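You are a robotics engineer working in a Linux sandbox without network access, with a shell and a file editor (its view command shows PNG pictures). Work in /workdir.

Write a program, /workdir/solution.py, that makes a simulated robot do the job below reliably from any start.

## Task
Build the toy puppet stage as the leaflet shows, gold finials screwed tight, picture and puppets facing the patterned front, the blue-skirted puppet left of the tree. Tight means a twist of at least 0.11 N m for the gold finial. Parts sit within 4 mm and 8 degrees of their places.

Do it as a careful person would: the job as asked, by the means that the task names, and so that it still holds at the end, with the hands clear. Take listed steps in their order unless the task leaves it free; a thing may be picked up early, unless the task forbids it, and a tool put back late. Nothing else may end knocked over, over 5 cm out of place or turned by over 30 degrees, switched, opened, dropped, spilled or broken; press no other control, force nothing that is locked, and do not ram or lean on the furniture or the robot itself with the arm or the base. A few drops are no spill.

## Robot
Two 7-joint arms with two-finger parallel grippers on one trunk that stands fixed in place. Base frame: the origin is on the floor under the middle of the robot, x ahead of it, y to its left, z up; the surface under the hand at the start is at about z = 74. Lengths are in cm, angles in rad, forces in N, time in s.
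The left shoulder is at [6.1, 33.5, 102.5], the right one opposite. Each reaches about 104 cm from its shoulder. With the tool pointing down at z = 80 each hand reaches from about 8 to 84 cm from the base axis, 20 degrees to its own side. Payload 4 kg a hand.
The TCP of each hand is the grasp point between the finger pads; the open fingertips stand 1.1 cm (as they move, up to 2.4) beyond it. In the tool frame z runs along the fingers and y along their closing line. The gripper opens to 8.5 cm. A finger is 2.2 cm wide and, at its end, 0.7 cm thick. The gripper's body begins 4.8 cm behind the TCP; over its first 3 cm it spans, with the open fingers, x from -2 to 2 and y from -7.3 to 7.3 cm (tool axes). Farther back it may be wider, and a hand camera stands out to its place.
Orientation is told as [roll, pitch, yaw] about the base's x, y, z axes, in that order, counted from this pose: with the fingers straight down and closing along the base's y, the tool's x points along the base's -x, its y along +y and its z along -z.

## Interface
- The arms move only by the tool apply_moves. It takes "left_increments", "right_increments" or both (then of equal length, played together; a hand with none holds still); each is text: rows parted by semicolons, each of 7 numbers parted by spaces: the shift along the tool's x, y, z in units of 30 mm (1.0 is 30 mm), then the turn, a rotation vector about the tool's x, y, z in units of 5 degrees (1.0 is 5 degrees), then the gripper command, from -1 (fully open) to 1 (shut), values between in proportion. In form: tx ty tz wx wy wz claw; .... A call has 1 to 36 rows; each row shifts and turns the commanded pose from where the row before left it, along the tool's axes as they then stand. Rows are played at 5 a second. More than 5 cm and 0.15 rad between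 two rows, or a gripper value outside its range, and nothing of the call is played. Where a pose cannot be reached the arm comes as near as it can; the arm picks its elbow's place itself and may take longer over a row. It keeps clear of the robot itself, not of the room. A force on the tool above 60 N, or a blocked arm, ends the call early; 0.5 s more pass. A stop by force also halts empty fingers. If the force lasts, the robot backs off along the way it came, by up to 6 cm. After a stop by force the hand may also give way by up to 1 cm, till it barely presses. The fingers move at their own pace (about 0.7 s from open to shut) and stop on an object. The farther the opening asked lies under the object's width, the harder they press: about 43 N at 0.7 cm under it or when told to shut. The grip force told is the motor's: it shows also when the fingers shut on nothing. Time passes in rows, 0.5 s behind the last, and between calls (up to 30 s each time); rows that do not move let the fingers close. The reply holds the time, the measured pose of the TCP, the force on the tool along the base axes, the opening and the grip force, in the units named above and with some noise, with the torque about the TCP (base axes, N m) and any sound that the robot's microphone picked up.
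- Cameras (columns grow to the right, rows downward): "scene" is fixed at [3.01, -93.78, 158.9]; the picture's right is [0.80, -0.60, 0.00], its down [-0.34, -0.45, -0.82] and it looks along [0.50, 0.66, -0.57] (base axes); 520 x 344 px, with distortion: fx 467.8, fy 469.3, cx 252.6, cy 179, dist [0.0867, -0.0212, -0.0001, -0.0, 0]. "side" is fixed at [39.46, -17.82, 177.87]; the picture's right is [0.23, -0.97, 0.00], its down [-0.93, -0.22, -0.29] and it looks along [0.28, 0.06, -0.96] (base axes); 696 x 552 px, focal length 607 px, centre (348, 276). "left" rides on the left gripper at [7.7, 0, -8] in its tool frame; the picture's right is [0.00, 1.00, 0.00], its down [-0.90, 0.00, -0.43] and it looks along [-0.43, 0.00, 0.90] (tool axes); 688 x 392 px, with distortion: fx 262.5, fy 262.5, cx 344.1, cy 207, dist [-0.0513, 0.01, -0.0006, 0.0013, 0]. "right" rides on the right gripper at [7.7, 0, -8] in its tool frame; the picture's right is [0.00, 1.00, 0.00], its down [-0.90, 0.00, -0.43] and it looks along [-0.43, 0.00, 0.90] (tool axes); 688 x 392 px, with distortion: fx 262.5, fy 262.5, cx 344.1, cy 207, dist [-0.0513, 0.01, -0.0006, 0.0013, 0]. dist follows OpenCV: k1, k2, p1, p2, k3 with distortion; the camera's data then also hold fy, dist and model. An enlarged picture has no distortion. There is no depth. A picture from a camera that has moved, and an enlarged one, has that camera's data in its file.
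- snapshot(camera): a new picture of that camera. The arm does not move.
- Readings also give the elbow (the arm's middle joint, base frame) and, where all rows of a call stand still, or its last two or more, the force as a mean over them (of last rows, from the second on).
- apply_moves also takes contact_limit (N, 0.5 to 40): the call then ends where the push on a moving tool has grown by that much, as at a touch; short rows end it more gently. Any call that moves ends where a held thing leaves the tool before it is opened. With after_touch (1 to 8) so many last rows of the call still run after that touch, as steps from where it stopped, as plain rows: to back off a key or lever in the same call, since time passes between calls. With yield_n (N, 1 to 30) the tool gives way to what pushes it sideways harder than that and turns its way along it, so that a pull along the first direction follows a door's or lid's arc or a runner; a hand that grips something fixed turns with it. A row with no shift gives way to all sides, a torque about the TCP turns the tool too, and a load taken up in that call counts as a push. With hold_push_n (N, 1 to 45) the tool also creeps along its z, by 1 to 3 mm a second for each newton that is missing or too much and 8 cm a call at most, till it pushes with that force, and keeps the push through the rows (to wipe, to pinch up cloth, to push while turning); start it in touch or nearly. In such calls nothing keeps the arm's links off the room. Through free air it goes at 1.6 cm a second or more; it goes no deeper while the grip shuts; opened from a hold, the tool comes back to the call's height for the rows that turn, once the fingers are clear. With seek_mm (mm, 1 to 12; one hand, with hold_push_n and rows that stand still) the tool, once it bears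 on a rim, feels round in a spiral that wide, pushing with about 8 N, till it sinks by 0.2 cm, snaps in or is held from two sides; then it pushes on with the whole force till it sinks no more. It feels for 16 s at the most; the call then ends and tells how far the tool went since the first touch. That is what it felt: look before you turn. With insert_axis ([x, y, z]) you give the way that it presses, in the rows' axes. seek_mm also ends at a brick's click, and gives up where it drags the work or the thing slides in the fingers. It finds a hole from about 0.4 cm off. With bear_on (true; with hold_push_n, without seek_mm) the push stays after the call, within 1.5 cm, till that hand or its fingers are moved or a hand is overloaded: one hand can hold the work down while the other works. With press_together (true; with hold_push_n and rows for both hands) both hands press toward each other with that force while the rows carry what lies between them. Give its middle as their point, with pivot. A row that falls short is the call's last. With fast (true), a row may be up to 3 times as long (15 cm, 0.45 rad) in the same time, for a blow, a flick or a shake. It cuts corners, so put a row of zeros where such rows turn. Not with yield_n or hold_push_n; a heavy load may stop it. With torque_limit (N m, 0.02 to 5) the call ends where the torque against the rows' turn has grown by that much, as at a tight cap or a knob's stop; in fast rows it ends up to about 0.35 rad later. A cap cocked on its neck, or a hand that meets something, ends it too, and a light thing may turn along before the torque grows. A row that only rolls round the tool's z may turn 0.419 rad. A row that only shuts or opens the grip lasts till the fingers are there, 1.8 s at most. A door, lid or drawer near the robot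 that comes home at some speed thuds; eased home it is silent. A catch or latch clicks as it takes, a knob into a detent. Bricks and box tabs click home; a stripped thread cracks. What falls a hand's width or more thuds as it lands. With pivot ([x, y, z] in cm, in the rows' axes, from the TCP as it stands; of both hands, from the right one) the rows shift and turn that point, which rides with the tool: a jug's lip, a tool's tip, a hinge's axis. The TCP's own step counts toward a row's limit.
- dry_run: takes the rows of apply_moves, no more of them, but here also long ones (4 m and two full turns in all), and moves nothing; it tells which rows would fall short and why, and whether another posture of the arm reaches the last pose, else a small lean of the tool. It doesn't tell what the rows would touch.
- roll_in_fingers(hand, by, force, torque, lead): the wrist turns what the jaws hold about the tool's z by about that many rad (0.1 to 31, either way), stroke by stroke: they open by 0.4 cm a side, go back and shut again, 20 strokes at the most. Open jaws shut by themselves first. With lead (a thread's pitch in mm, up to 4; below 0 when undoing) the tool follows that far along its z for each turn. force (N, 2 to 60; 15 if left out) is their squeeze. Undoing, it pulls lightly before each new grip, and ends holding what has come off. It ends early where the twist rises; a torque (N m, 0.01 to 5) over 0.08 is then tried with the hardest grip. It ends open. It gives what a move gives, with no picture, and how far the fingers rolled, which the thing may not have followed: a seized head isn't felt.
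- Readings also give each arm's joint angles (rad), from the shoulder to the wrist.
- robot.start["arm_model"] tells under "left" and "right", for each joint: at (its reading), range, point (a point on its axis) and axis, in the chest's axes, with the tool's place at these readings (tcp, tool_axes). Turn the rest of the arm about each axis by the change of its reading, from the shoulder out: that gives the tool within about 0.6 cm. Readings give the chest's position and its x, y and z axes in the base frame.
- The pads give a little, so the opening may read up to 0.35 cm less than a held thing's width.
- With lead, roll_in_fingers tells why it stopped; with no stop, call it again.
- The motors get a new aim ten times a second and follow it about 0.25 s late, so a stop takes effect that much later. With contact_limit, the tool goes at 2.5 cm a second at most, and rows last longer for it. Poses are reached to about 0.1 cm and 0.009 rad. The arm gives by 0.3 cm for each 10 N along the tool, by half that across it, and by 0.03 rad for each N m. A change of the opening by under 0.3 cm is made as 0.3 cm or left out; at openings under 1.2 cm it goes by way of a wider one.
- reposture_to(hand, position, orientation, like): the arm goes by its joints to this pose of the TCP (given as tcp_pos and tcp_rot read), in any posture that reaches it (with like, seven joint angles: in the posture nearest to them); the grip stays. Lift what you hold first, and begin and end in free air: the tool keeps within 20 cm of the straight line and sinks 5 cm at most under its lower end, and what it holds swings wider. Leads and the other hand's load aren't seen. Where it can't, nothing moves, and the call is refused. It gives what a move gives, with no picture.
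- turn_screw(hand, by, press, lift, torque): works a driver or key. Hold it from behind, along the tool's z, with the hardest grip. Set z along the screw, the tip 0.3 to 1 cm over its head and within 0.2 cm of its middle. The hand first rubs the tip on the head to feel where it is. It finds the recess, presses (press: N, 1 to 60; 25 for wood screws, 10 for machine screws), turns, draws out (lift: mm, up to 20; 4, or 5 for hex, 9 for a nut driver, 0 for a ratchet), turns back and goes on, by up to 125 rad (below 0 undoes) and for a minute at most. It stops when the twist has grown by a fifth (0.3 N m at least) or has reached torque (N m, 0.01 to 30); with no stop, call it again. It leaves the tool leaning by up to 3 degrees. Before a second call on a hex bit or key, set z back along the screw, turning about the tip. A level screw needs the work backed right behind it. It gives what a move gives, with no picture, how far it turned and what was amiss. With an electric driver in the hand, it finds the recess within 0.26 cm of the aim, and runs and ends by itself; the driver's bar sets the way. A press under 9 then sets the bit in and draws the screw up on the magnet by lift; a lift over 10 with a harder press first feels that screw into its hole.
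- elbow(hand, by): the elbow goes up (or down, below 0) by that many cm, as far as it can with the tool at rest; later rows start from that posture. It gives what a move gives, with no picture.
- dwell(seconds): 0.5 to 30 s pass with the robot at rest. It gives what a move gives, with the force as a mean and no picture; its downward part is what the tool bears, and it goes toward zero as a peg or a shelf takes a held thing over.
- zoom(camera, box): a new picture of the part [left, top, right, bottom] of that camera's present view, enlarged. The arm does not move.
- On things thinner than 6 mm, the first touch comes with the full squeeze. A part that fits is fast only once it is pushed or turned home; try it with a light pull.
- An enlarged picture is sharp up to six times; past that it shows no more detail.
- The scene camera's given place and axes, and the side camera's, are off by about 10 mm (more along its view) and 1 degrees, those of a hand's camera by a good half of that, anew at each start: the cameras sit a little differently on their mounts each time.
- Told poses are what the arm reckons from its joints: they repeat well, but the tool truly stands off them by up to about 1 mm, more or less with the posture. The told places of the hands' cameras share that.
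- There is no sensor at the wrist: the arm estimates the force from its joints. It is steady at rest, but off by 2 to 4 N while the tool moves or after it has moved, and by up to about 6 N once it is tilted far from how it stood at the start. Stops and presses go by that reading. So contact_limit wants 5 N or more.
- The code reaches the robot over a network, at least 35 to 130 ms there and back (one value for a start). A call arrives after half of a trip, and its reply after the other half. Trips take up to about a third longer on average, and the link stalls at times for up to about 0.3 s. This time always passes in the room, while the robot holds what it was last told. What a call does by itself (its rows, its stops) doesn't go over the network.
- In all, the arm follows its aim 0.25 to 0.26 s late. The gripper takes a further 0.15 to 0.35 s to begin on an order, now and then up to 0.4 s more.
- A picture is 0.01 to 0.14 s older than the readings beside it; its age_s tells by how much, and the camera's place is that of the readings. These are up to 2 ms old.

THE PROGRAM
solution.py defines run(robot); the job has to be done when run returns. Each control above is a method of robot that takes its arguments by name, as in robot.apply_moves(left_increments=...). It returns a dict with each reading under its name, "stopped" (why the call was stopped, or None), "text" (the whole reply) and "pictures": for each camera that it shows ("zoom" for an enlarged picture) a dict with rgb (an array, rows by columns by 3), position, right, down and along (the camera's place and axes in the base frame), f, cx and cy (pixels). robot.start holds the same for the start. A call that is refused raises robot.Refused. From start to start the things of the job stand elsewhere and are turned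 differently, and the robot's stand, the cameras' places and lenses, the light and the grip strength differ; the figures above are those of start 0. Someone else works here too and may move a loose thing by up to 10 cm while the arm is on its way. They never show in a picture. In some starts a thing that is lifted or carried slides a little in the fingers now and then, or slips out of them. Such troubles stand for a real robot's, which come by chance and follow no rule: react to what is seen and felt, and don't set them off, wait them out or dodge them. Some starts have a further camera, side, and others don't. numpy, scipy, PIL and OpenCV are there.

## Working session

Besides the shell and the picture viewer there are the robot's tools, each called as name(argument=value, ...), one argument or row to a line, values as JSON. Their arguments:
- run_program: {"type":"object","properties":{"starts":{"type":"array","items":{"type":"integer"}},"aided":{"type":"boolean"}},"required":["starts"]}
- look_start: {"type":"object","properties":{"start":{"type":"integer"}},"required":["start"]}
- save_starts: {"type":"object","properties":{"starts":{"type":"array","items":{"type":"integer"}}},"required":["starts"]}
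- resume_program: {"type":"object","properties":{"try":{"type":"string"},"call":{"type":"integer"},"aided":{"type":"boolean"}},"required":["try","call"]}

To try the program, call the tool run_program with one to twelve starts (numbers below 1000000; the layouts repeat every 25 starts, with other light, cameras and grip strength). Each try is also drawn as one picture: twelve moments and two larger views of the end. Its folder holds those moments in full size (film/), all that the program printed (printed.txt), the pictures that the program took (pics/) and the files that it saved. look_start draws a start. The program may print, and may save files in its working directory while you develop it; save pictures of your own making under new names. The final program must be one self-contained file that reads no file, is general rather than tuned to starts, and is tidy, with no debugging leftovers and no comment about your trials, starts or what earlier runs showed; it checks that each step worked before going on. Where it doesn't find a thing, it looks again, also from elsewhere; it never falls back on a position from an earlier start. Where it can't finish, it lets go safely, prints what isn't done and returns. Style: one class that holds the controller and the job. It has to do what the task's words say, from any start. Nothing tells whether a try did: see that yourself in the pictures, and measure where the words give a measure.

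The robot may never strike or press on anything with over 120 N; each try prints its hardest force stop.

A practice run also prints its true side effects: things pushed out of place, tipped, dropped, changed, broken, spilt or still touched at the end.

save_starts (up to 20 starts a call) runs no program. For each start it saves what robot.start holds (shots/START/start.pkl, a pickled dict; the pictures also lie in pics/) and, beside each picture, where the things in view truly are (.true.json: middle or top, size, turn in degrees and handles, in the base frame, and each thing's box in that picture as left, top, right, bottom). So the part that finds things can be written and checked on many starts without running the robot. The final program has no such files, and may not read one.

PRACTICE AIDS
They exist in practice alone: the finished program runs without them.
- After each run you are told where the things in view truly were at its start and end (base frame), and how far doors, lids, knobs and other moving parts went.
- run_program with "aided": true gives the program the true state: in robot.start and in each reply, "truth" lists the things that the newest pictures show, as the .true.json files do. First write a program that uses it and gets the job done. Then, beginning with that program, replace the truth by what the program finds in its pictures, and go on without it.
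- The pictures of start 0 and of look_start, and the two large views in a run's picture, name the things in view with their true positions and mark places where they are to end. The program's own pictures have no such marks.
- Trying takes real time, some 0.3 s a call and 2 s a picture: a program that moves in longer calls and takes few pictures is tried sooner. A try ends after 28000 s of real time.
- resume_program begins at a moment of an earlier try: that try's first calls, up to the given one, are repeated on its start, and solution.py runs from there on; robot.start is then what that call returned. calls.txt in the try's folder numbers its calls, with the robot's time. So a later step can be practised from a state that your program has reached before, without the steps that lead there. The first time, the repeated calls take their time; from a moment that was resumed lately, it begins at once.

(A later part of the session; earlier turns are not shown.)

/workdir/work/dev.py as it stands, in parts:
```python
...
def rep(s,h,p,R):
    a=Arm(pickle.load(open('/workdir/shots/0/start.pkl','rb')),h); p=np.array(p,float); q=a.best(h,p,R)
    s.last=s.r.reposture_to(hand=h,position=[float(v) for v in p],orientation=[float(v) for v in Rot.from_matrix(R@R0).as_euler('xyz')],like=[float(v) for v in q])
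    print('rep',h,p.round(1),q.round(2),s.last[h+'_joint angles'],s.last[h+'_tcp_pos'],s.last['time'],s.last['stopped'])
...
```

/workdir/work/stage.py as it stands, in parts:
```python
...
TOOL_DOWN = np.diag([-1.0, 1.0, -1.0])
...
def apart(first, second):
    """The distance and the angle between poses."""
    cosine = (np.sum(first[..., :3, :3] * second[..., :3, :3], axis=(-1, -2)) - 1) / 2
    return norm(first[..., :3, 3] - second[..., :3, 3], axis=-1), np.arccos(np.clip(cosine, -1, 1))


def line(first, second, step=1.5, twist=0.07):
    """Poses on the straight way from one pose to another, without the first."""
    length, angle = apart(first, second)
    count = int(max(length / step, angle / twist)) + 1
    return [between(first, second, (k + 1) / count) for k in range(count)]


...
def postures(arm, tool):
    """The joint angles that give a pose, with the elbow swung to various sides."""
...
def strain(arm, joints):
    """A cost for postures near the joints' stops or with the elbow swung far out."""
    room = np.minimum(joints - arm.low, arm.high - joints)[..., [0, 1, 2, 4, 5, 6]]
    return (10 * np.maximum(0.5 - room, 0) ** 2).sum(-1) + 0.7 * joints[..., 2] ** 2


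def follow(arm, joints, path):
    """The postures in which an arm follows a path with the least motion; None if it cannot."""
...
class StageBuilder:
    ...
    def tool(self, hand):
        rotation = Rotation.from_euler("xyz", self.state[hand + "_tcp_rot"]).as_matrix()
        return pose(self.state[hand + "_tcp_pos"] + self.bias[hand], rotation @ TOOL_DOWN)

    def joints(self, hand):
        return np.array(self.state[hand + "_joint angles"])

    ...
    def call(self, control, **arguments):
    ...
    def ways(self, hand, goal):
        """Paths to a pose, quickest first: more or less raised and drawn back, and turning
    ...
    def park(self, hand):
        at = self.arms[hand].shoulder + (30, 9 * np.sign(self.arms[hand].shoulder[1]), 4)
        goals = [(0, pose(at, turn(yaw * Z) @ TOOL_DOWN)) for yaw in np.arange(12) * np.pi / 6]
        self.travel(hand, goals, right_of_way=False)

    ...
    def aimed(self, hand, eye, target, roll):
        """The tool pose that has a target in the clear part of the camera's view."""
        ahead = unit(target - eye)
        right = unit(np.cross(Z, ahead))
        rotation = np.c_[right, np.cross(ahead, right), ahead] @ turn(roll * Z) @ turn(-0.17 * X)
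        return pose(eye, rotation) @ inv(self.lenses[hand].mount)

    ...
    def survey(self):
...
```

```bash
                    looks = [template(self.parts[name].form, frame @ socket, view, frame[2, 3])
                             for view in views]
                    scores[quarter, name, socket.tobytes()] = agreement(views, looks, copies(
                        frame @ socket, grid(spaced(1, 0.33), spaced(1, 0.33), [0]))).max()
            options.append((sum(scores[quarter, name, socket.tobytes()]
                                for name, socket in packing.items()), frame, packing))
        _, part.pose, packing = max(options, key=lambda option: option[0])
        for name, socket in packing.items():
            self.parts[name].pose, self.parts[name].base = part.pose @ socket, part.name
        group = self.group(part)
        close = [self.photo(hand, np.vstack([self.corners(item) for item in group]))
                 for hand in HANDS]
        fit([(group, part.pose, SLIDING)], close, self.known(), (1.0, 0.45, 0.2))

    def calibrate(self, floor):
        """Measures how the cameras sit on the hands, from pictures of the floor."""
        views = [self.photo(hand, self.corners(floor)) for hand in HANDS]
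        for hand, side in zip(HANDS, SIDES):
            for offset, roll in (((-14, 12 * side, 36), -1.2 * side),
                                 ((-18, 0, 36), np.pi), ((-28, 16 * side, 34), 1.4 * side)):
                eye = floor.pose[:3, 3] + offset
                self.travel(hand, [(8 * abs(more), self.aimed(hand, eye, floor.pose[:3, 3],
                                                              roll + more))
                                   for more in spaced(0.6, 0.3)])
                views.append(self.photo(hand, self.corners(floor)))
            self.park(hand)
        for reaches in ((1.6, 1.0, 0.5), (0.4, 0.2)):
            fit([([floor], floor.pose, (1, 1, 0.1, 0.001, 0.001, 0.06))], views, [floor], reaches,
                self.mounts)
        if floor.fit < 0.4:
            raise RuntimeError("the cameras could not be measured against the floor")

    def survey(self):
        floor = self.parts["floor"]
        self.find(["floor"])
        self.calibrate(floor)
        self.table = floor.pose[2, 3] - BOARD_HEIGHT["floor"]
        self.find(["leaflet", *PACKINGS, "gable", "trunk", "right finial", "left finial"])
        foot = shifted(upright(floor.pose), -BOARD_HEIGHT["floor"] * Z)
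        self.room = [self.keep_out(corners, foot) for corners in (TABLE, *ROOM)]

    # ------------------------------------------------------------------------------ picking

    def mouths(self, part):
        """Where a part's tips go in, by the measured poses of what takes them."""
        supports = [self.parts[name] for name in part.supports]
        return np.array([place(item.pose @ inv(item.seat) @ part.seat, tip + part.use.depth * Z)
                         for item, tip in zip(supports, part.use.tips)])

    def entry(self, part, spin):
        """The pose in which a part's tips just meet their mouths."""
        mouths, tips = self.mouths(part), part.use.tips
        yaw = heading(self.parts["floor"].pose @ part.seat) + spin
        if len(tips) == 2:
            yaw = np.arctan2(*(mouths[0] - mouths[1])[:2] * (-1, 1))
        return pose(mouths.mean(0), turn(yaw * Z)) @ pose(-tips.mean(0))

    def hover(self, part, spin):
        return shifted(self.entry(part, spin), self.parts["floor"].pose[:3, :3] @ part.use.hover)

    def lift_of(self, part):
        return (3.0 if part.base else 1.5) * Z

    def approach(self, hand, tool, grip):
        """The poses before a grip: where the hand looks first, and just short of the part."""
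        return [within_reach(self.arms[hand], tool @ pose(-(grip.depth + more) * Z))
                for more in (6, 1)]

    def stance_cost(self, hand, part, grip, frames, gap):
        """What it costs to grip a part that stands at the first of some poses and to take it
        through the others; infinite where the arm cannot, or the open hand has no room."""
        arm, tools = self.arms[hand], np.array(frames) @ grip.pose
        joints = postures(arm, tools[0])
        if not len(joints):
            return np.inf
        far, near = self.approach(hand, tools[0], grip)
        opened, shut = hand_balls(grip.width + 2 * gap), hand_balls(grip.width)
        others = self.known(part) + self.room
        path = carried(opened, [far, *line(far, near, 3), *line(near, tools[0], 1)])
        if clearance(path, [Record(form=part.form, pose=frames[0])]).min() < 0.3:
            return np.inf
        room = min(clearance(path, others).min(), clearance(carried(shut, tools), others).min())
        if room < 0.15:
            return np.inf
        return strain(arm, joints).min() + 3 * max(1 - room, 0)

    def choose_grip(self, part):
        """The hand and grip that suit both where a part lies and where it goes."""
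        use, options = part.use, []
        spins = np.arange(use.twins) * 2 * np.pi / use.twins
        picks = [part.pose @ pose(rotation=turn(spin * Z)) for spin in spins]
        picks = [(3.0 * (use.twins == 2 and k), [frame, shifted(frame, self.lift_of(part))])
                 for k, frame in enumerate(picks)]
        if part.kind == "backdrop" and part.base:
            leaning = part.pose @ pose(rotation=turn(-0.05 * Y))
            picks.append((6.0, [leaning, shifted(leaning, self.lift_of(part))]))
        places = []
        for spin in spins if use.twins > 2 else [0]:
            entry = self.entry(part, spin)
            places.append((0.0, [shifted(entry, (use.short - use.depth) * Z),
                                 shifted(entry, 0.8 * Z), self.hover(part, spin)]))

        def reachable(hand, grip, stances):
            arm, found = self.arms[hand], []
            for k, (cost, frames) in enumerate(stances):
                spans = norm(wrist_of(arm, np.array(frames) @ grip.pose), axis=1)
                if 27 < spans.min() and spans.max() < arm.reach:
                    found.append((cost + 0.8 * max(spans.max() - arm.reach + 3, 0), k))
            return sorted(found)

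        def cheapest(hand, grip, stances, ranked, gap):
            best = (np.inf, 0)
            for cost, k in ranked:
                if cost < best[0] - 0.3:
                    best = min(best, (cost + self.stance_cost(hand, part, grip, stances[k][1], gap),
                                      k))
            return best

        for hand, grip in itertools.product(HANDS, use.grips):
            ranks = reachable(hand, grip, picks), reachable(hand, grip, places)
            if all(ranks):
                options.append((grip.cost + ranks[0][0][0] + ranks[1][0][0], hand, grip, ranks))
        best = Record(cost=np.inf)
        for least, hand, grip, ranks in sorted(options, key=lambda option: option[0]):
            if least > best.cost - 0.3:
                break
            place_cost, k = cheapest(hand, grip, places, ranks[1], RELEASE_GAP)
            if place_cost < best.cost:
                pick_cost, j = cheapest(hand, grip, picks, ranks[0], APPROACH_GAP)
                cost = grip.cost + pick_cost + place_cost
                if cost < best.cost:
                    best = Record(cost=cost, hand=hand, grip=grip, spin=spins[k],
                                  stance=inv(part.pose) @ picks[j][1][0])
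        if best.cost == np.inf:
            raise RuntimeError(f"no grip suits the {part.name}")
        return best

    def spot(self, hand, part, reach):
        """Measures a part before the hand that is about to take it."""
        base = self.parts[part.base] if part.base else part
        group = self.group(base)
        view = self.photo(hand, None if reach > 3 else self.corners(part))
        if reach > 3:
            frames = [about(base.pose[:3, 3], yaw * Z) @ base.pose for yaw in spaced(0.6, 0.15)]
            shifts = grid(*[spaced(reach, 0.8 * base.form.grain)] * 2, [0])
            _, frame = match(base.form, [view], frames[::1 if base.form.turns > 1 else 9], shifts, Z)
            moved = norm(place(frame, base.form.middle) - place(base.pose, base.form.middle))
            if moved > 1.5:
                for item in group[::-1]:
                    item.pose = frame @ inv(group[-1].pose) @ item.pose
            view = self.photo(hand, np.vstack([self.corners(item) for item in group]))
        freedoms = [(group, base.pose, SLIDING)]
        if part.base:
            freedoms.append(([part], part.pose, SOCKETED))
        fit(freedoms, [view], self.known(), (0.8, 0.35, 0.15))
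        if part.fit < 0.25:
            raise RuntimeError(f"the {part.name} is not where it was")

    def pick(self, part):
        """Takes a part and lifts it clear. Gives the hand that holds it."""
        plan = self.choose_grip(part)
        hand, grip = plan.hand, plan.grip
        self.jaws[hand] = grip.width + 2 * APPROACH_GAP

        def goal():
            return part.pose @ plan.stance @ grip.pose

        far, near = self.approach(hand, goal(), grip)
        self.travel(hand, [(0, far)], line(far, near) + line(near, goal()))
        before = goal()
        self.spot(hand, part, 11)
        if apart(before, goal())[0] > 1.5:
            raise RuntimeError(f"the {part.name} was moved")
        self.slide(hand, self.approach(hand, goal(), grip)[1], 1.2)
        self.spot(hand, part, 1)
        self.settle(hand, *[(frame, frame[:3, 3]) for frame in self.approach(hand, goal(), grip)][1])
        if not self.feel(hand, goal(), 0.5):
            raise RuntimeError(f"the fingers met something on the way to the {part.name}")
        self.settle(hand, goal(), goal()[:3, 3])
        offset = inv(self.tool(hand)) @ goal()
        self.set_jaws(hand, 0)
        if abs(self.state[hand + "_opening"] - grip.width) > 0.4:
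            raise RuntimeError(f"the fingers did not close on the {part.name}")
        part.in_hand = nudge(np.r_[offset[:3, 3] * (1, 0, 1), turn_of(offset) * Y]) @ inv(grip.pose)
        lift = self.lift_of(part)
        self.held[hand], part.grip, part.spin, part.base = part, grip, plan.spin, None
        self.slide(hand, within_reach(self.arms[hand], shifted(self.tool(hand), lift)))
        return hand

    # ------------------------------------------------------------------------------ placing

    def junctions(self, part):
        """For each tip, marks round it and round its mouth."""
        ring = lathe([(0.7, 0)], count=6)
        return [np.vstack([tip + ring + 0.3 * Z, tip + ring + 1.6 * Z, mouth + ring])
                for tip, mouth in zip(place(part.pose, part.use.tips), self.mouths(part))]

    def junction_photos(self, hand, part):
        eye, views = self.camera(hand)[:3, 3], []
        balls = np.vstack([self.robot_balls(side) for side in HANDS])
        lens = Record(pose=self.camera(hand), cover=np.full((392, 688), np.inf),
                      **vars(self.lenses[hand]))
        for marks in self.junctions(part):
            if pixels(lens, marks)[2].all() and self.visible(hand, eye, marks, balls) > 0.3:
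                views.append(self.photo(hand, np.vstack([marks, marks[-6:] - 1.5 * Z])))
        return views

    def measure(self, hand, part, afresh):
        """Measures a held part against what it goes into; afresh, from two new sides."""
        observer, floor, tool = OTHER[hand], self.parts["floor"], self.tool(hand)
        views, wholes = self.junction_photos(hand, part), []
        eyes = [view.pose[:3, 3] for view in views[:1]]
        for _ in range(2 if afresh else 1):
            if afresh:
                self.watch(observer, self.junctions(part), eyes)
                eyes.append(self.camera(observer)[:3, 3])
            corners = self.corners(part)
            wholes.append(self.photo(observer, np.vstack([corners + 1.5 * Z, corners - 3 * Z])))
            views += self.junction_photos(observer, part)
        pad = tool @ pose(Z)
        frames = [about(pad[:3, 3], angle * tool[:3, 1]) @ part.pose for angle in spaced(0.3, 0.1)]
        shifts = grid(spaced(2.4, 0.3), [0], spaced(2.4, 0.3)) @ tool[:3, :3].T
        score, frame = match(part.form, wholes, frames, shifts, tool[:3, 1])
        looks = [template(part.form, part.pose, view) for view in wholes]
        if score > agreement(wholes, looks, part.pose[None])[0] + 0.12:
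            part.pose = frame
        doubt = 1.0 if afresh else 0.3
        freedoms = [([part], pad, doubt * np.array(PINCHED)),
                    (self.group(floor), floor.pose, np.array(RESTING) * (3 if afresh else 1))]
        freedoms += [([item], item.pose, SOCKETED)
                     for item in (self.parts[name] for name in part.supports) if item is not floor]
        fit(freedoms, wholes + views, self.known(), (0.6, 0.3, 0.12) if afresh else (0.3, 0.12))
        part.in_hand = inv(tool) @ part.pose
        if part.fit < 0.25:
            raise RuntimeError(f"the {part.name} could not be made out in the fingers")

    def enter(self, hand, part):
        """Brings each tip of a held part into its mouth, one after the other."""
        tips, misses = part.use.tips, 0
        for _ in range(12):
            mouths = self.mouths(part)
            offsets = place(part.pose, tips) - mouths
            inside = (offsets[:, 2] < -0.25) & (norm(offsets[:, :2], axis=1) < 0.45)
            if inside.all():
                return
            k = np.argmin(inside)
            goal = part.pose if inside.any() else self.entry(part, part.spin)
            if len(tips) == 2 and not inside.any():
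                goal = goal @ about(tips[k], -0.8 / np.ptp(tips[:, 1]) * X)
            point = mouths[k] + 0.3 * Z + TRIAL_OFFSETS[misses % len(TRIAL_OFFSETS)]
            goal = shifted(goal, point - place(goal, tips[k])) @ inv(part.in_hand)
            if offsets[k, 2] < 0.15:
                self.slide(hand, shifted(self.tool(hand), (0.3 - offsets[k, 2]) * Z), 0.3)
            if apart(self.tool(hand), goal)[0] > 1.5:
                self.slide(hand, shifted(goal, self.parts["floor"].pose[:3, :3] @ part.use.hover
                                         - 0.3 * Z), 0.5)
                self.feel(hand, goal)
            self.settle(hand, goal, point)
            self.feel(hand, shifted(self.tool(hand), -0.75 * Z), 0.12)
            self.measure(hand, part, False)
            if (place(part.pose, tips[k]) - self.mouths(part)[k])[2] > -0.25:
                misses += 1
                if misses % 3 == 0:
                    self.slide(hand, shifted(self.tool(hand), 0.6 * Z), 0.3)
                    self.measure(hand, part, True)
        raise RuntimeError(f"the {part.name} would not go in")

    def lower(self, hand, part):
        """Levels a part that has entered and lowers it home."""
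        use = part.use
        for _ in range(3):
            entry = self.entry(part, part.spin)
            sunk = entry[2, 3] - part.pose[2, 3]
            stops = np.r_[np.arange(sunk + 0.3, use.depth - use.short - 1, 4.0),
                          max(use.depth - use.short - 0.4, sunk)]
            for depth in stops:
                self.feel(hand, shifted(entry, -depth * Z) @ inv(part.in_hand), 0.35)
            self.feel(hand, shifted(self.tool(hand), -0.55 * Z), 0.12)
            self.measure(hand, part, False)
            if (self.mouths(part) - place(part.pose, use.tips))[:, 2].min() > (
                    use.depth - use.short - 0.25):
                return
        raise RuntimeError(f"the {part.name} would not go home")

    def release(self, hand):
        part = self.held[hand]
        self.held[hand] = None
        self.set_jaws(hand, part.grip.width + 2 * RELEASE_GAP)
        far, near = self.approach(hand, self.tool(hand), part.grip)
        self.play(hand, line(self.tool(hand), near, 0.8) + line(near, far))

    def check(self, hand, part):
        """Makes sure that a part which has been let go sits in its place."""
        floor = self.parts["floor"]
        part.base = "floor"
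        views = [self.photo(side, self.corners(part)) for side in HANDS]
        fit([([part], part.pose, LOOSE), (self.group(floor), floor.pose, RESTING)], views,
            self.known())
        seat = shifted(floor.pose @ part.seat, part.use.short * Z)
        if part.use.twins > 2:
            part.pose = part.pose @ pose(rotation=turn(-heading(inv(seat) @ part.pose) * Z))
        offset = norm(place(part.pose, part.form.middle) - place(seat, part.form.middle))
        if part.fit < 0.25 or offset > 0.35 or apart(part.pose, seat)[1] > 0.12:
            raise RuntimeError(f"the {part.name} does not sit in its place")

    def install(self, part):
        hand = self.pick(part)
        self.travel(hand, [(0, self.hover(part, part.spin) @ inv(part.in_hand))])
        self.measure(hand, part, True)
        self.enter(hand, part)
        self.lower(hand, part)
        self.release(hand)
        self.check(hand, part)
        part.done = True

    def build(self):
        self.survey()
        for name, *_ in STEPS:
            self.install(self.parts[name])
        for hand in HANDS:
            self.park(hand)


def run(robot):
    StageBuilder(robot).build()
EOF
python - <<'EOF'
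c=open('src/c_seeing.py').read()
c=c.replace('''def project(view''','''def camera_of(picture):
    axes = np.transpose([picture["right"], picture["down"], picture["along"]])
    return pose(picture["position"], Rotation.from_matrix(axes).as_matrix())


def project(view''',1)
c=c.replace('''def ball_depth(''','''def table_grey(view, rgb):
    """The bare table's colour, which all colours in that camera's pictures are taken against."""
    row, column, seen = pixels(view, grid(np.arange(52, 80), np.arange(-50, 35), [TABLE_Z]))
    colours = np.float64(rgb[row[seen], column[seen]])
    tint = np.ptp(np.log(colours + 10), axis=1)
    return np.median(colours[tint <= np.median(tint)], 0)


def ball_depth(''',1)
open('src/c_seeing.py','w').write(c)
d=open('src/d_arm.py').read()
d=d.replace("ROOMY = 4.0\n","CAMERA_AT = (7.7, 0, -8)\nROOMY = 4.0\n")
open('src/d_arm.py','w').write(d)
e=open('src/e_plan.py').read()
e+='''
APPROACH_GAP, RELEASE_GAP = 1.2, 0.7
TOUCH = 6
LOOKOUTS = [(0, 0, 0), (6, 10, 0), (6, -12, 0), (-4, 0, -8)]
TRIAL_OFFSETS = 0.07 * np.array([0 * X, 0 * X, X, 0 * X, -X, Y, 0 * X, -Y])
'''
open('src/e_plan.py','w').write(e)
EOF
sh mk.sh
cat > mock.py <<'EOF'
"""kinematic mock: checks planning on all layouts without pictures"""
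import sys,time,copy,traceback
from off import *
import stage
class Fake:
    def __init__(s,n):
        s.start=pickle.load(open('/workdir/shots/%d/start.pkl'%n,'rb')); st=s.start
        chest=pose(st['chest position'],np.transpose(st['chest axes']))
        s.arms={h:arm_of(st['arm_model'][h],chest) for h in HANDS}; s.q={h:np.array(st[h+'_joint angles']) for h in HANDS}
        s.cmd={h:forward(s.arms[h],s.q[h])[0] for h in HANDS}; s.open={h:8.5 for h in HANDS}; s.t=0; s.width={h:0 for h in HANDS}; s.calls=0; s.worst=0
    def reply(s,stopped=None):
        r=dict(stopped=stopped,time=s.t,text='')
        for h in HANDS:
            T=forward(s.arms[h],s.q[h])[0]; r[h+'_tcp_pos']=T[:3,3]; r[h+'_tcp_rot']=Rotation.from_matrix(T[:3,:3]@TOOL_DOWN).as_euler('xyz'); r[h+'_joint angles']=s.q[h].copy(); r[h+'_opening']=s.open[h]; r[h+'_torque']=[0,0,0]
        return r
    def apply_moves(s,**kw):
        s.calls+=1
        for h in HANDS:
            if h+'_increments' not in kw: continue
            rows=[np.array(r.split(),float) for r in kw[h+'_increments'].split(';')]; assert len(rows)<=36
            for r in rows:
                assert norm(r[:3])*3<=5 and np.radians(norm(r[3:6])*5)<=(.419 if norm(r[3:5])<1e-4 else .15),r
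                goal=s.cmd[h]@pose(r[:3]*3,turn(np.radians(r[3:6]*5))); tr=follow(s.arms[h],s.q[h],line(s.cmd[h],goal,1,.04)+[goal])
                if tr is None: print('   !! falls short',h,s.q[h]); return s.reply()
                s.q[h]=tr[-1]; s.cmd[h]=goal; s.t+=max(.2,norm(r[:3])*3/2.5 if 'contact_limit' in kw else 0); s.worst=max(s.worst,abs(s.q[h][2]))
                w=max((1-r[6])/2*8.5,s.width[h]); 
                if abs(w-s.open[h])>.3 and len(rows)==1: s.t+=.8
                s.open[h]=w
        s.t+=.65; return s.reply()
class Mock(StageBuilder):
    def __init__(s,n):
        super().__init__(Fake(n)); s.n=n; s.state=s.robot.reply(); s.bias={h:np.zeros(3) for h in HANDS}; s.pics=0; s.log=[]
        P=layout(n); by=lambda k:[p.pose for p in P if p.kind==k]; T={k:by(k)[0] for k in('floor','post holder','figure holder','gable','trunk')}
        T['right finial'],T['left finial']=by('finial'); rng=np.random.default_rng(n)
        T['leaflet']=T['floor']@pose((rng.uniform(14,17),rng.uniform(-3,3),-2.4),turn(rng.uniform(-.15,.15)*Z)); s.T=T
    def photo(s,hand,points=None): s.pics+=1; return Record(hand=hand,pose=s.camera(hand))
    def search(s,part,views,places): part.pose=s.T[part.name].copy(); part.fit=1; return True
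    def orient(s,part,views):
        if part.name in PACKINGS:
            for n,k in PACKINGS[part.name][0].items(): s.parts[n].pose,s.parts[n].base=part.pose@k,part.name
    def spot(s,hand,part,*a): s.pics+=1
    def choose_grip(s,part):
        t=time.process_time(); p=super().choose_grip(part); s.robot.width[p.hand]=p.grip.width
        T=s.entry(part,p.spin)@p.grip.pose; T=inv(s.parts['floor'].pose)@T
        s.log.append('%-13s %-5s cost %4.1f at %s z %s cam %s  %.1fs'%(part.name,p.hand,p.cost,p.grip.pose[:3,3].round(1),T[:3,2].round(2),T[:3,0].round(1),time.process_time()-t)); return p
    def watch(s,hand,spots,earlier=(),**k):
        t=time.process_time(); t0=s.robot.t; super().watch(hand,spots,earlier,**k); d=s.camera(hand)[:3,3]-np.vstack(spots).mean(0)
        s.log.append('      watch %s az %4.0f el %2.0f d %2.0f seen %s own %d  %.1fs cpu %.1f'%(hand,np.degrees(np.arctan2(d[1],d[0])),np.degrees(np.arcsin(d[2]/norm(d))),norm(d),[round(s.visible(hand,s.camera(hand)[:3,3],m,s.robot_balls(OTHER[hand])),2).item() for m in spots],len(earlier),s.robot.t-t0,time.process_time()-t))
    def release(s,hand,*a):
        s.robot.width[hand]=0; super().release(hand,*a)
def nofit(freedoms,*a,**k):
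    for g,_,_ in freedoms:
        for p in g: p.fit=1; p.seen=20
stage.fit=nofit; stage.match=lambda form,views,frames,*a,**k:(0,frames[len(frames)//2]); stage.template=lambda *a,**k:0; stage.agreement=lambda *a:[1]
if __name__=='__main__':
    for n in eval(sys.argv[1]):
        t=time.process_time(); m=Mock(n); err=''
        try: m.build()
        except Exception as e: err=repr(e)+' '+'<'.join(f.name for f in traceback.extract_tb(e.__traceback__)[::-1])+(traceback.format_exc() if not isinstance(e,RuntimeError) else '')
        if len(sys.argv)>2: print('\n'.join(m.log))
        print(n,'sim %.0f s, calls %d pics %d cpu %.0f j3 %.1f'%(m.robot.t,m.robot.calls,m.pics,time.process_time()-t,m.robot.worst),sum(p.done for p in m.parts.values()),err,m.log[-1] if err and m.log else '',flush=True)
EOF
export OMP_NUM_THREADS=1 OPENBLAS_NUM_THREADS=1; python mock.py [0] v
```

```text
0 sim 50 s, calls 12 pics 10 cpu 22 j3 1.4 0 RuntimeError('the left hand has no clear way') travel<overlook<find<survey<build<<module> 
```

```bash
cd /workdir/work && export OMP_NUM_THREADS=1 OPENBLAS_NUM_THREADS=1; cat > t.py <<'EOF'
from mock import *
class M(Mock):
    def travel(s,hand,goals,*a,**k):
        t=time.process_time(); t0=s.robot.t
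        try: super().travel(hand,goals,*a,**k)
        except RuntimeError:
            for c,g in goals[:9]:
                P=postures(s.arms[hand],g); print(c,g[:3,3],len(P),P[np.argsort(strain(s.arms[hand],P))[:2]],[follow(s.arms[hand],s.joints(hand),p) is not None for _,p in itertools.islice(s.ways(hand,g),12)])
            raise
        print(hand,s.tool(hand)[:3,3],s.joints(hand),'%.1f s cpu %.1f'%(s.robot.t-t0,time.process_time()-t))
M(0).survey()
EOF
python t.py 2>&1 | cut -c1-250
```

```text
left [ 47.56   14.999 114.353] [ 0.085  0.185 -0.51   1.401  0.242  1.353  2.538] 1.6 s cpu 0.0
right [ 47.124 -32.722 114.096] [-0.085  0.028 -0.21   1.578  0.168  1.258 -2.877] 10.1 s cpu 3.4
left [ 61.344   0.697 104.547] [ 0.114  0.673 -0.499  1.072 -0.036  1.158  2.25 ] 2.4 s cpu 0.0
left [ 49.202 -10.999 101.3  ] [ 1.497  0.588  0.645  1.531  0.407  0.737 -1.263] 5.2 s cpu 0.1
left [ 43.354  -3.139 103.904] [ 1.99   0.441  1.216  1.896  0.211  0.536 -2.41 ] 3.0 s cpu 0.0
left [ 36.    42.   106.48] [ 1.735 -0.771  1.121  1.808  0.685  1.697 -2.225] 3.6 s cpu 3.1
right [ 61.351 -22.71  104.554] [-0.529  0.716 -0.978  1.213  0.192  1.249  2.425] 9.9 s cpu 0.8
right [ 49.186 -10.996 101.301] [ 1.526  0.208  0.891  2.107  0.767  0.417 -1.33 ] 5.3 s cpu 0.1
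right [ 43.348 -18.85  103.915] [ 1.32  -0.196  0.594  2.323  1.071  0.569 -2.846] 4.1 s cpu 0.3
right [ 36.   -42.   106.48] [ 0.438 -0.003  0.742  1.802  0.002  1.342 -0.744] 4.3 s cpu 1.4
4.8 [ 46.781  17.952 113.878] 28 [[ 0.318  0.035  0.     1.587 -0.055  1.171  2.279]
 [-0.831  0.099 -1.267  1.587  0.085  1.173  2.147]] [False, False, False, False, False, False, False, False, False, False, False, False]
3.5999999999999996 [ 47.116  17.274 114.082] 27 [[ 0.359  0.068  0.     1.534 -0.01   1.219  2.367]
 [-0.516  0.115 -0.994  1.534  0.125  1.226  2.242]] [False, False, False, False, False, False, False, False, False, False, False, False]
2.4 [ 47.361  16.544 114.232] 27 [[ 0.402  0.099  0.     1.487  0.036  1.263  2.455]
 [-0.288  0.135 -0.809  1.487  0.168  1.275  2.335]] [False, False, False, False, False, False, False, False, False, False, False, False]
1.2 [ 47.51   15.78  114.322] 27 [[ 0.448  0.127  0.     1.447  0.083  1.302  2.543]
 [-0.119  0.157 -0.686  1.447  0.212  1.319  2.428]] [False, False, False, False, False, False, False, False, False, False, False, False]
0.0 [ 47.56   14.999 114.353] 27 [[ 0.495  0.152  0.     1.415  0.13   1.336  2.631]
 [ 0.01   0.178 -0.604  1.415  0.256  1.357  2.519]] [False, False, False, False, False, False, False, False, False, False, False, False]
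1.2 [ 47.51   14.217 114.322] 26 [[ 0.114  0.197 -0.548  1.391  0.302  1.39   2.611]
 [ 0.543  0.174  0.     1.391  0.179  1.364  2.719]] [False, False, False, False, False, False, False, False, False, False, False, False]
2.4 [ 47.36   13.453 114.231] 27 [[ 0.201  0.213 -0.51   1.376  0.349  1.417  2.701]
 [-0.061  0.266 -0.89   1.376  0.466  1.46   2.601]] [False, False, False, False, False, False, False, False, False, False, False, False]
3.5999999999999996 [ 47.115  12.724 114.082] 25 [[ 0.273  0.226 -0.485  1.371 -2.746 -1.437 -0.35 ]
 [ 0.019  0.277 -0.858  1.371 -2.631 -1.484 -0.448]] [False, False, False, False, False, False, False, False, False, False, False, False]
4.8 [ 46.779  12.046 113.877] 24 [[ 0.336  0.235 -0.47   1.375 -2.7   -1.451 -0.262]
 [ 0.086  0.285 -0.838  1.375 -2.587 -1.503 -0.357]] [False, False, False, False, False, False, False, False, False, False, False, False]
Traceback (most recent call last):
  File "/workdir/work/t.py", line 11, in <module>
    M(0).survey()
    ~~~~~~~~~~~^^
  File "/workdir/work/stage.py", line 1279, in survey
    self.find(["leaflet", *PACKINGS, "gable", "trunk", "right finial", "left finial"])
    ~~~~~~~~~^^^^^^^^^^^^^^^^^^^^^^^^^^^^^^^^^^^^^^^^^^^^^^^^^^^^^^^^^^^^^^^^^^^^^^^^^
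  File "/workdir/work/stage.py", line 1221, in find
    views = self.overlook(shift)
  File "/workdir/work/stage.py", line 1191, in overlook
    self.travel(hand, [(8 * abs(roll), self.aimed(hand, eye, eye + (28, 0, -46), roll))
    ~~~~~~~~~~~^^^^^^^^^^^^^^^^^^^^^^^^^^^^^^^^^^^^^^^^^^^^^^^^^^^^^^^^^^^^^^^^^^^^^^^^
  File "/workdir/work/t.py", line 5, in travel
    try: super().travel(hand,goals,*a,**k)
         ~~~~~~~~~~~~~~^^^^^^^^^^^^^^^^^^^
  File "/workdir/work/stage.py", line 1111, in travel
    raise RuntimeError(f"the {hand} hand has no clear way")
RuntimeError: the left hand has no clear way
```

```bash
cd /workdir && cat > solution.py <<'EOF'
import sys,os,time,json; sys.path.insert(0,'/workdir/work')
from stage import *
np.set_printoptions(precision=2,suppress=True,linewidth=160)
class M(StageBuilder):
    def play(s,hand,poses,**k):
        q=follow(s.arms[hand],s.joints(hand),[p for a,b in zip([s.tool(hand),*poses],poses) for p in line(a,b)]) if poses else None
        t=s.state['time']; w=time.time(); r=super().play(hand,poses,**k)
        print(hand,len(poses),'rows %.1f s real %.1f'%(s.state['time']-t,time.time()-w),s.joints(hand),None if q is None else q[-1]-s.joints(hand),apart(s.tool(hand),poses[-1]),s.state[hand+'_elbow'],list(s.state['pictures'])); return r
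    def elb(s,h,by):
        t=s.state['time']; T=s.tool(h); s.call('elbow',hand=h,by=by); print('elbow',by,'%.1f s'%(s.state['time']-t),s.joints(h),s.state[h+'_elbow'],apart(T,s.tool(h)),[l for l in s.state['text'].split('\n') if not l.startswith(('left','right','chest','time'))])
    def rep(s,h,T):
        P=postures(s.arms[h],T); q=P[np.argmin(strain(s.arms[h],P))]; t=s.state['time']; q0=s.joints(h)
        s.call('reposture_to',hand=h,position=T[:3,3].tolist(),orientation=Rotation.from_matrix(T[:3,:3]@TOOL_DOWN).as_euler('xyz').tolist(),like=q.tolist()); print('rep %.1f s'%(s.state['time']-t),q0,q,s.joints(h),s.state['text'][:0])
def run(robot):
    m=M(robot); F=np.array([67.5,-11,76.4]); m.park('right')
    for off,roll in(((-14,12,36),-1.2),((-18,0,36),np.pi),((-28,16,34),1.4)):
        m.travel('left',[(0,m.aimed('left',F+off,F,roll))])
    m.elb('left',20); m.elb('left',20); m.elb('left',-3); m.elb('left',3)
    m.travel('left',[(0,m.aimed('left',F+(-14,12,36),F,-.6))]); m.elb('left',20)
    m.rep('left',m.aimed('left',F+(-20,20,38),F,-.9)); m.rep('left',m.aimed('left',F+(-20,20,38),F,np.pi)); m.rep('left',m.aimed('left',F+(-20,20,38),F,.8))
EOF
```

```text
(no output)
```

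run_program(
  starts=[0],
  aided=true,
)

```text
start 0: the program ran to its end; ended at 79 s after 14 calls; force stops 0; side effects: none; picture: runs/018_start0/film.png
truly, at the start (base frame, cm): stage floor middle [67.5, -11.0, 75.2], turned -99.0 degrees; grooved stage post middle [82.1, 26.4, 84.2], turned -86.0 degrees; black trestle middle [72.1, 25.8, 77.4], turned -86.0 degrees; grooved stage post middle [82.7, 16.4, 84.2], turned 94.0 degrees; black trestle middle [72.7, 15.8, 77.4], turned -86.0 degrees; painted backdrop middle [73.1, -47.1, 81.8], turned -101.0 degrees; carved gable middle [54.9, -4.1, 76.7], turned -99.0 degrees; green banana trunk middle [49.6, -32.6, 75.4], turned -107.0 degrees; blue-skirted little puppet middle [61.1, -52.9, 79.7], turned -101.0 degrees; leaf-shaped tree middle [64.4, -36.2, 80.0], turned -101.0 degrees; red-faced little puppet middle [62.6, -44.5, 79.7], turned -101.0 degrees; gold finial middle [54.9, 29.1, 75.5], turned -133.0 degrees; gold finial middle [60.1, 14.7, 75.5], turned -102.0 degrees
truly, at the end (base frame, cm): stage floor middle [67.5, -11.0, 75.2], turned -99.0 degrees; grooved stage post middle [82.1, 26.4, 84.2], turned -86.0 degrees; black trestle middle [72.1, 25.8, 77.4], turned -86.0 degrees; grooved stage post middle [82.7, 16.4, 84.2], turned 94.0 degrees; black trestle middle [72.7, 15.8, 77.4], turned -86.0 degrees; painted backdrop middle [73.1, -47.1, 81.8], turned -101.0 degrees; carved gable middle [54.9, -4.1, 76.7], turned -99.0 degrees; green banana trunk middle [49.6, -32.6, 75.4], turned -107.0 degrees; blue-skirted little puppet middle [61.1, -52.9, 79.7], turned -101.0 degrees; leaf-shaped tree middle [64.4, -36.2, 80.0], turned -101.0 degrees; red-faced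 little puppet middle [62.6, -44.5, 79.7], turned -101.0 degrees; gold finial middle [54.9, 29.1, 75.5], turned -133.0 degrees; gold finial middle [60.1, 14.7, 75.5], turned -102.0 degrees; figure holder middle [67.2, -45.9, 75.1], turned -101.0 degrees
right 10 rows 3.8 s real 3.8 [-0.83  0.04 -0.56  1.76  0.02  1.35  2.37] [-0.03 -0.   -0.03  0.   -0.   -0.    0.  ] (np.float64(0.03637536584630385), np.float64(0.002971401966895132)) [6.41, -34.29, 144.49] []
left 8 rows 2.5 s real 1.5 [ 0.12  0.67 -0.49  1.08 -0.04  1.16  2.25] [ 0.01 -0.    0.01 -0.   -0.01  0.    0.  ] (np.float64(0.09687127423291209), np.float64(0.0035759747649235715)) [31.78, 30.62, 135.61] []
left 22 rows 5.2 s real 4.0 [ 1.5   0.59  0.65  1.53  0.4   0.74 -1.26] [-0.   -0.   -0.    0.    0.   -0.    0.01] (np.float64(0.09843360999289619), np.float64(0.005178288018207165)) [8.3, 9.3, 137.19] []
left 11 rows 3.0 s real 2.8 [ 2.    0.44  1.23  1.9   0.21  0.53 -2.4 ] [-0.01  0.   -0.   -0.   -0.    0.    0.  ] (np.float64(0.04341585479474375), np.float64(0.0032049731556961923)) [-0.79, 15.79, 140.31] []
elbow 20 2.1 s [ 1.65  0.29  0.68  1.89  0.69  0.65 -2.84] [5.69, 20.6, 142.69] (np.float64(0.020000000000003126), np.float64(0.0022360679027081803)) []
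elbow 20 0.8 s [ 1.65  0.29  0.68  1.89  0.69  0.65 -2.84] [5.69, 20.6, 142.69] (np.float64(0.014142135623729707), np.float64(0.002236067902807482)) []
elbow -3 2.1 s [ 2.    0.44  1.23  1.9   0.19  0.53 -2.39] [-0.92, 15.69, 140.2] (np.float64(0.024494897427830533), np.float64(2.9802322387695312e-08)) []
elbow 3 2.0 s [ 1.65  0.29  0.68  1.89  0.69  0.65 -2.84] [5.7, 20.62, 142.7] (np.float64(0.03464101615137707), np.float64(0.002236067903006085)) []
left 37 rows 10.3 s real 7.8 [ 0.12  0.99 -1.35  0.76 -2.24 -1.58 -0.77] [ 0.03 -0.08  0.26  0.   -0.24  0.08  0.08] (np.float64(0.06824529934866495), np.float64(0.003374321748778987)) [40.6, 29.92, 126.21] []
elbow 20 2.5 s [ 0.3   0.77 -0.47  0.78 -3.   -1.42 -0.47] [34.01, 24.89, 132.8] (np.float64(0.06164414002969349), np.float64(0.0)) []
rep 18.4 s [ 0.3   0.77 -0.47  0.78 -3.   -1.42 -0.47] [ 0.48  0.41  0.31  1.36  2.53 -1.18 -0.07] [ 0.48  0.41  0.32  1.36  2.52 -1.18 -0.06] 
rep 13.0 s [ 0.48  0.41  0.32  1.36  2.52 -1.18 -0.06] [ 0.3   0.1   0.    2.25 -1.73  0.38  2.05] [ 0.29  0.1  -0.01  2.25 -1.74  0.38  2.06] 
rep 13.7 s [ 0.29  0.1  -0.01  2.25 -1.74  0.38  2.06] [ 0.72  0.28  0.    1.52  0.22  0.91 -2.44] [ 0.73  0.28  0.02  1.51  0.21  0.91 -2.43]
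```

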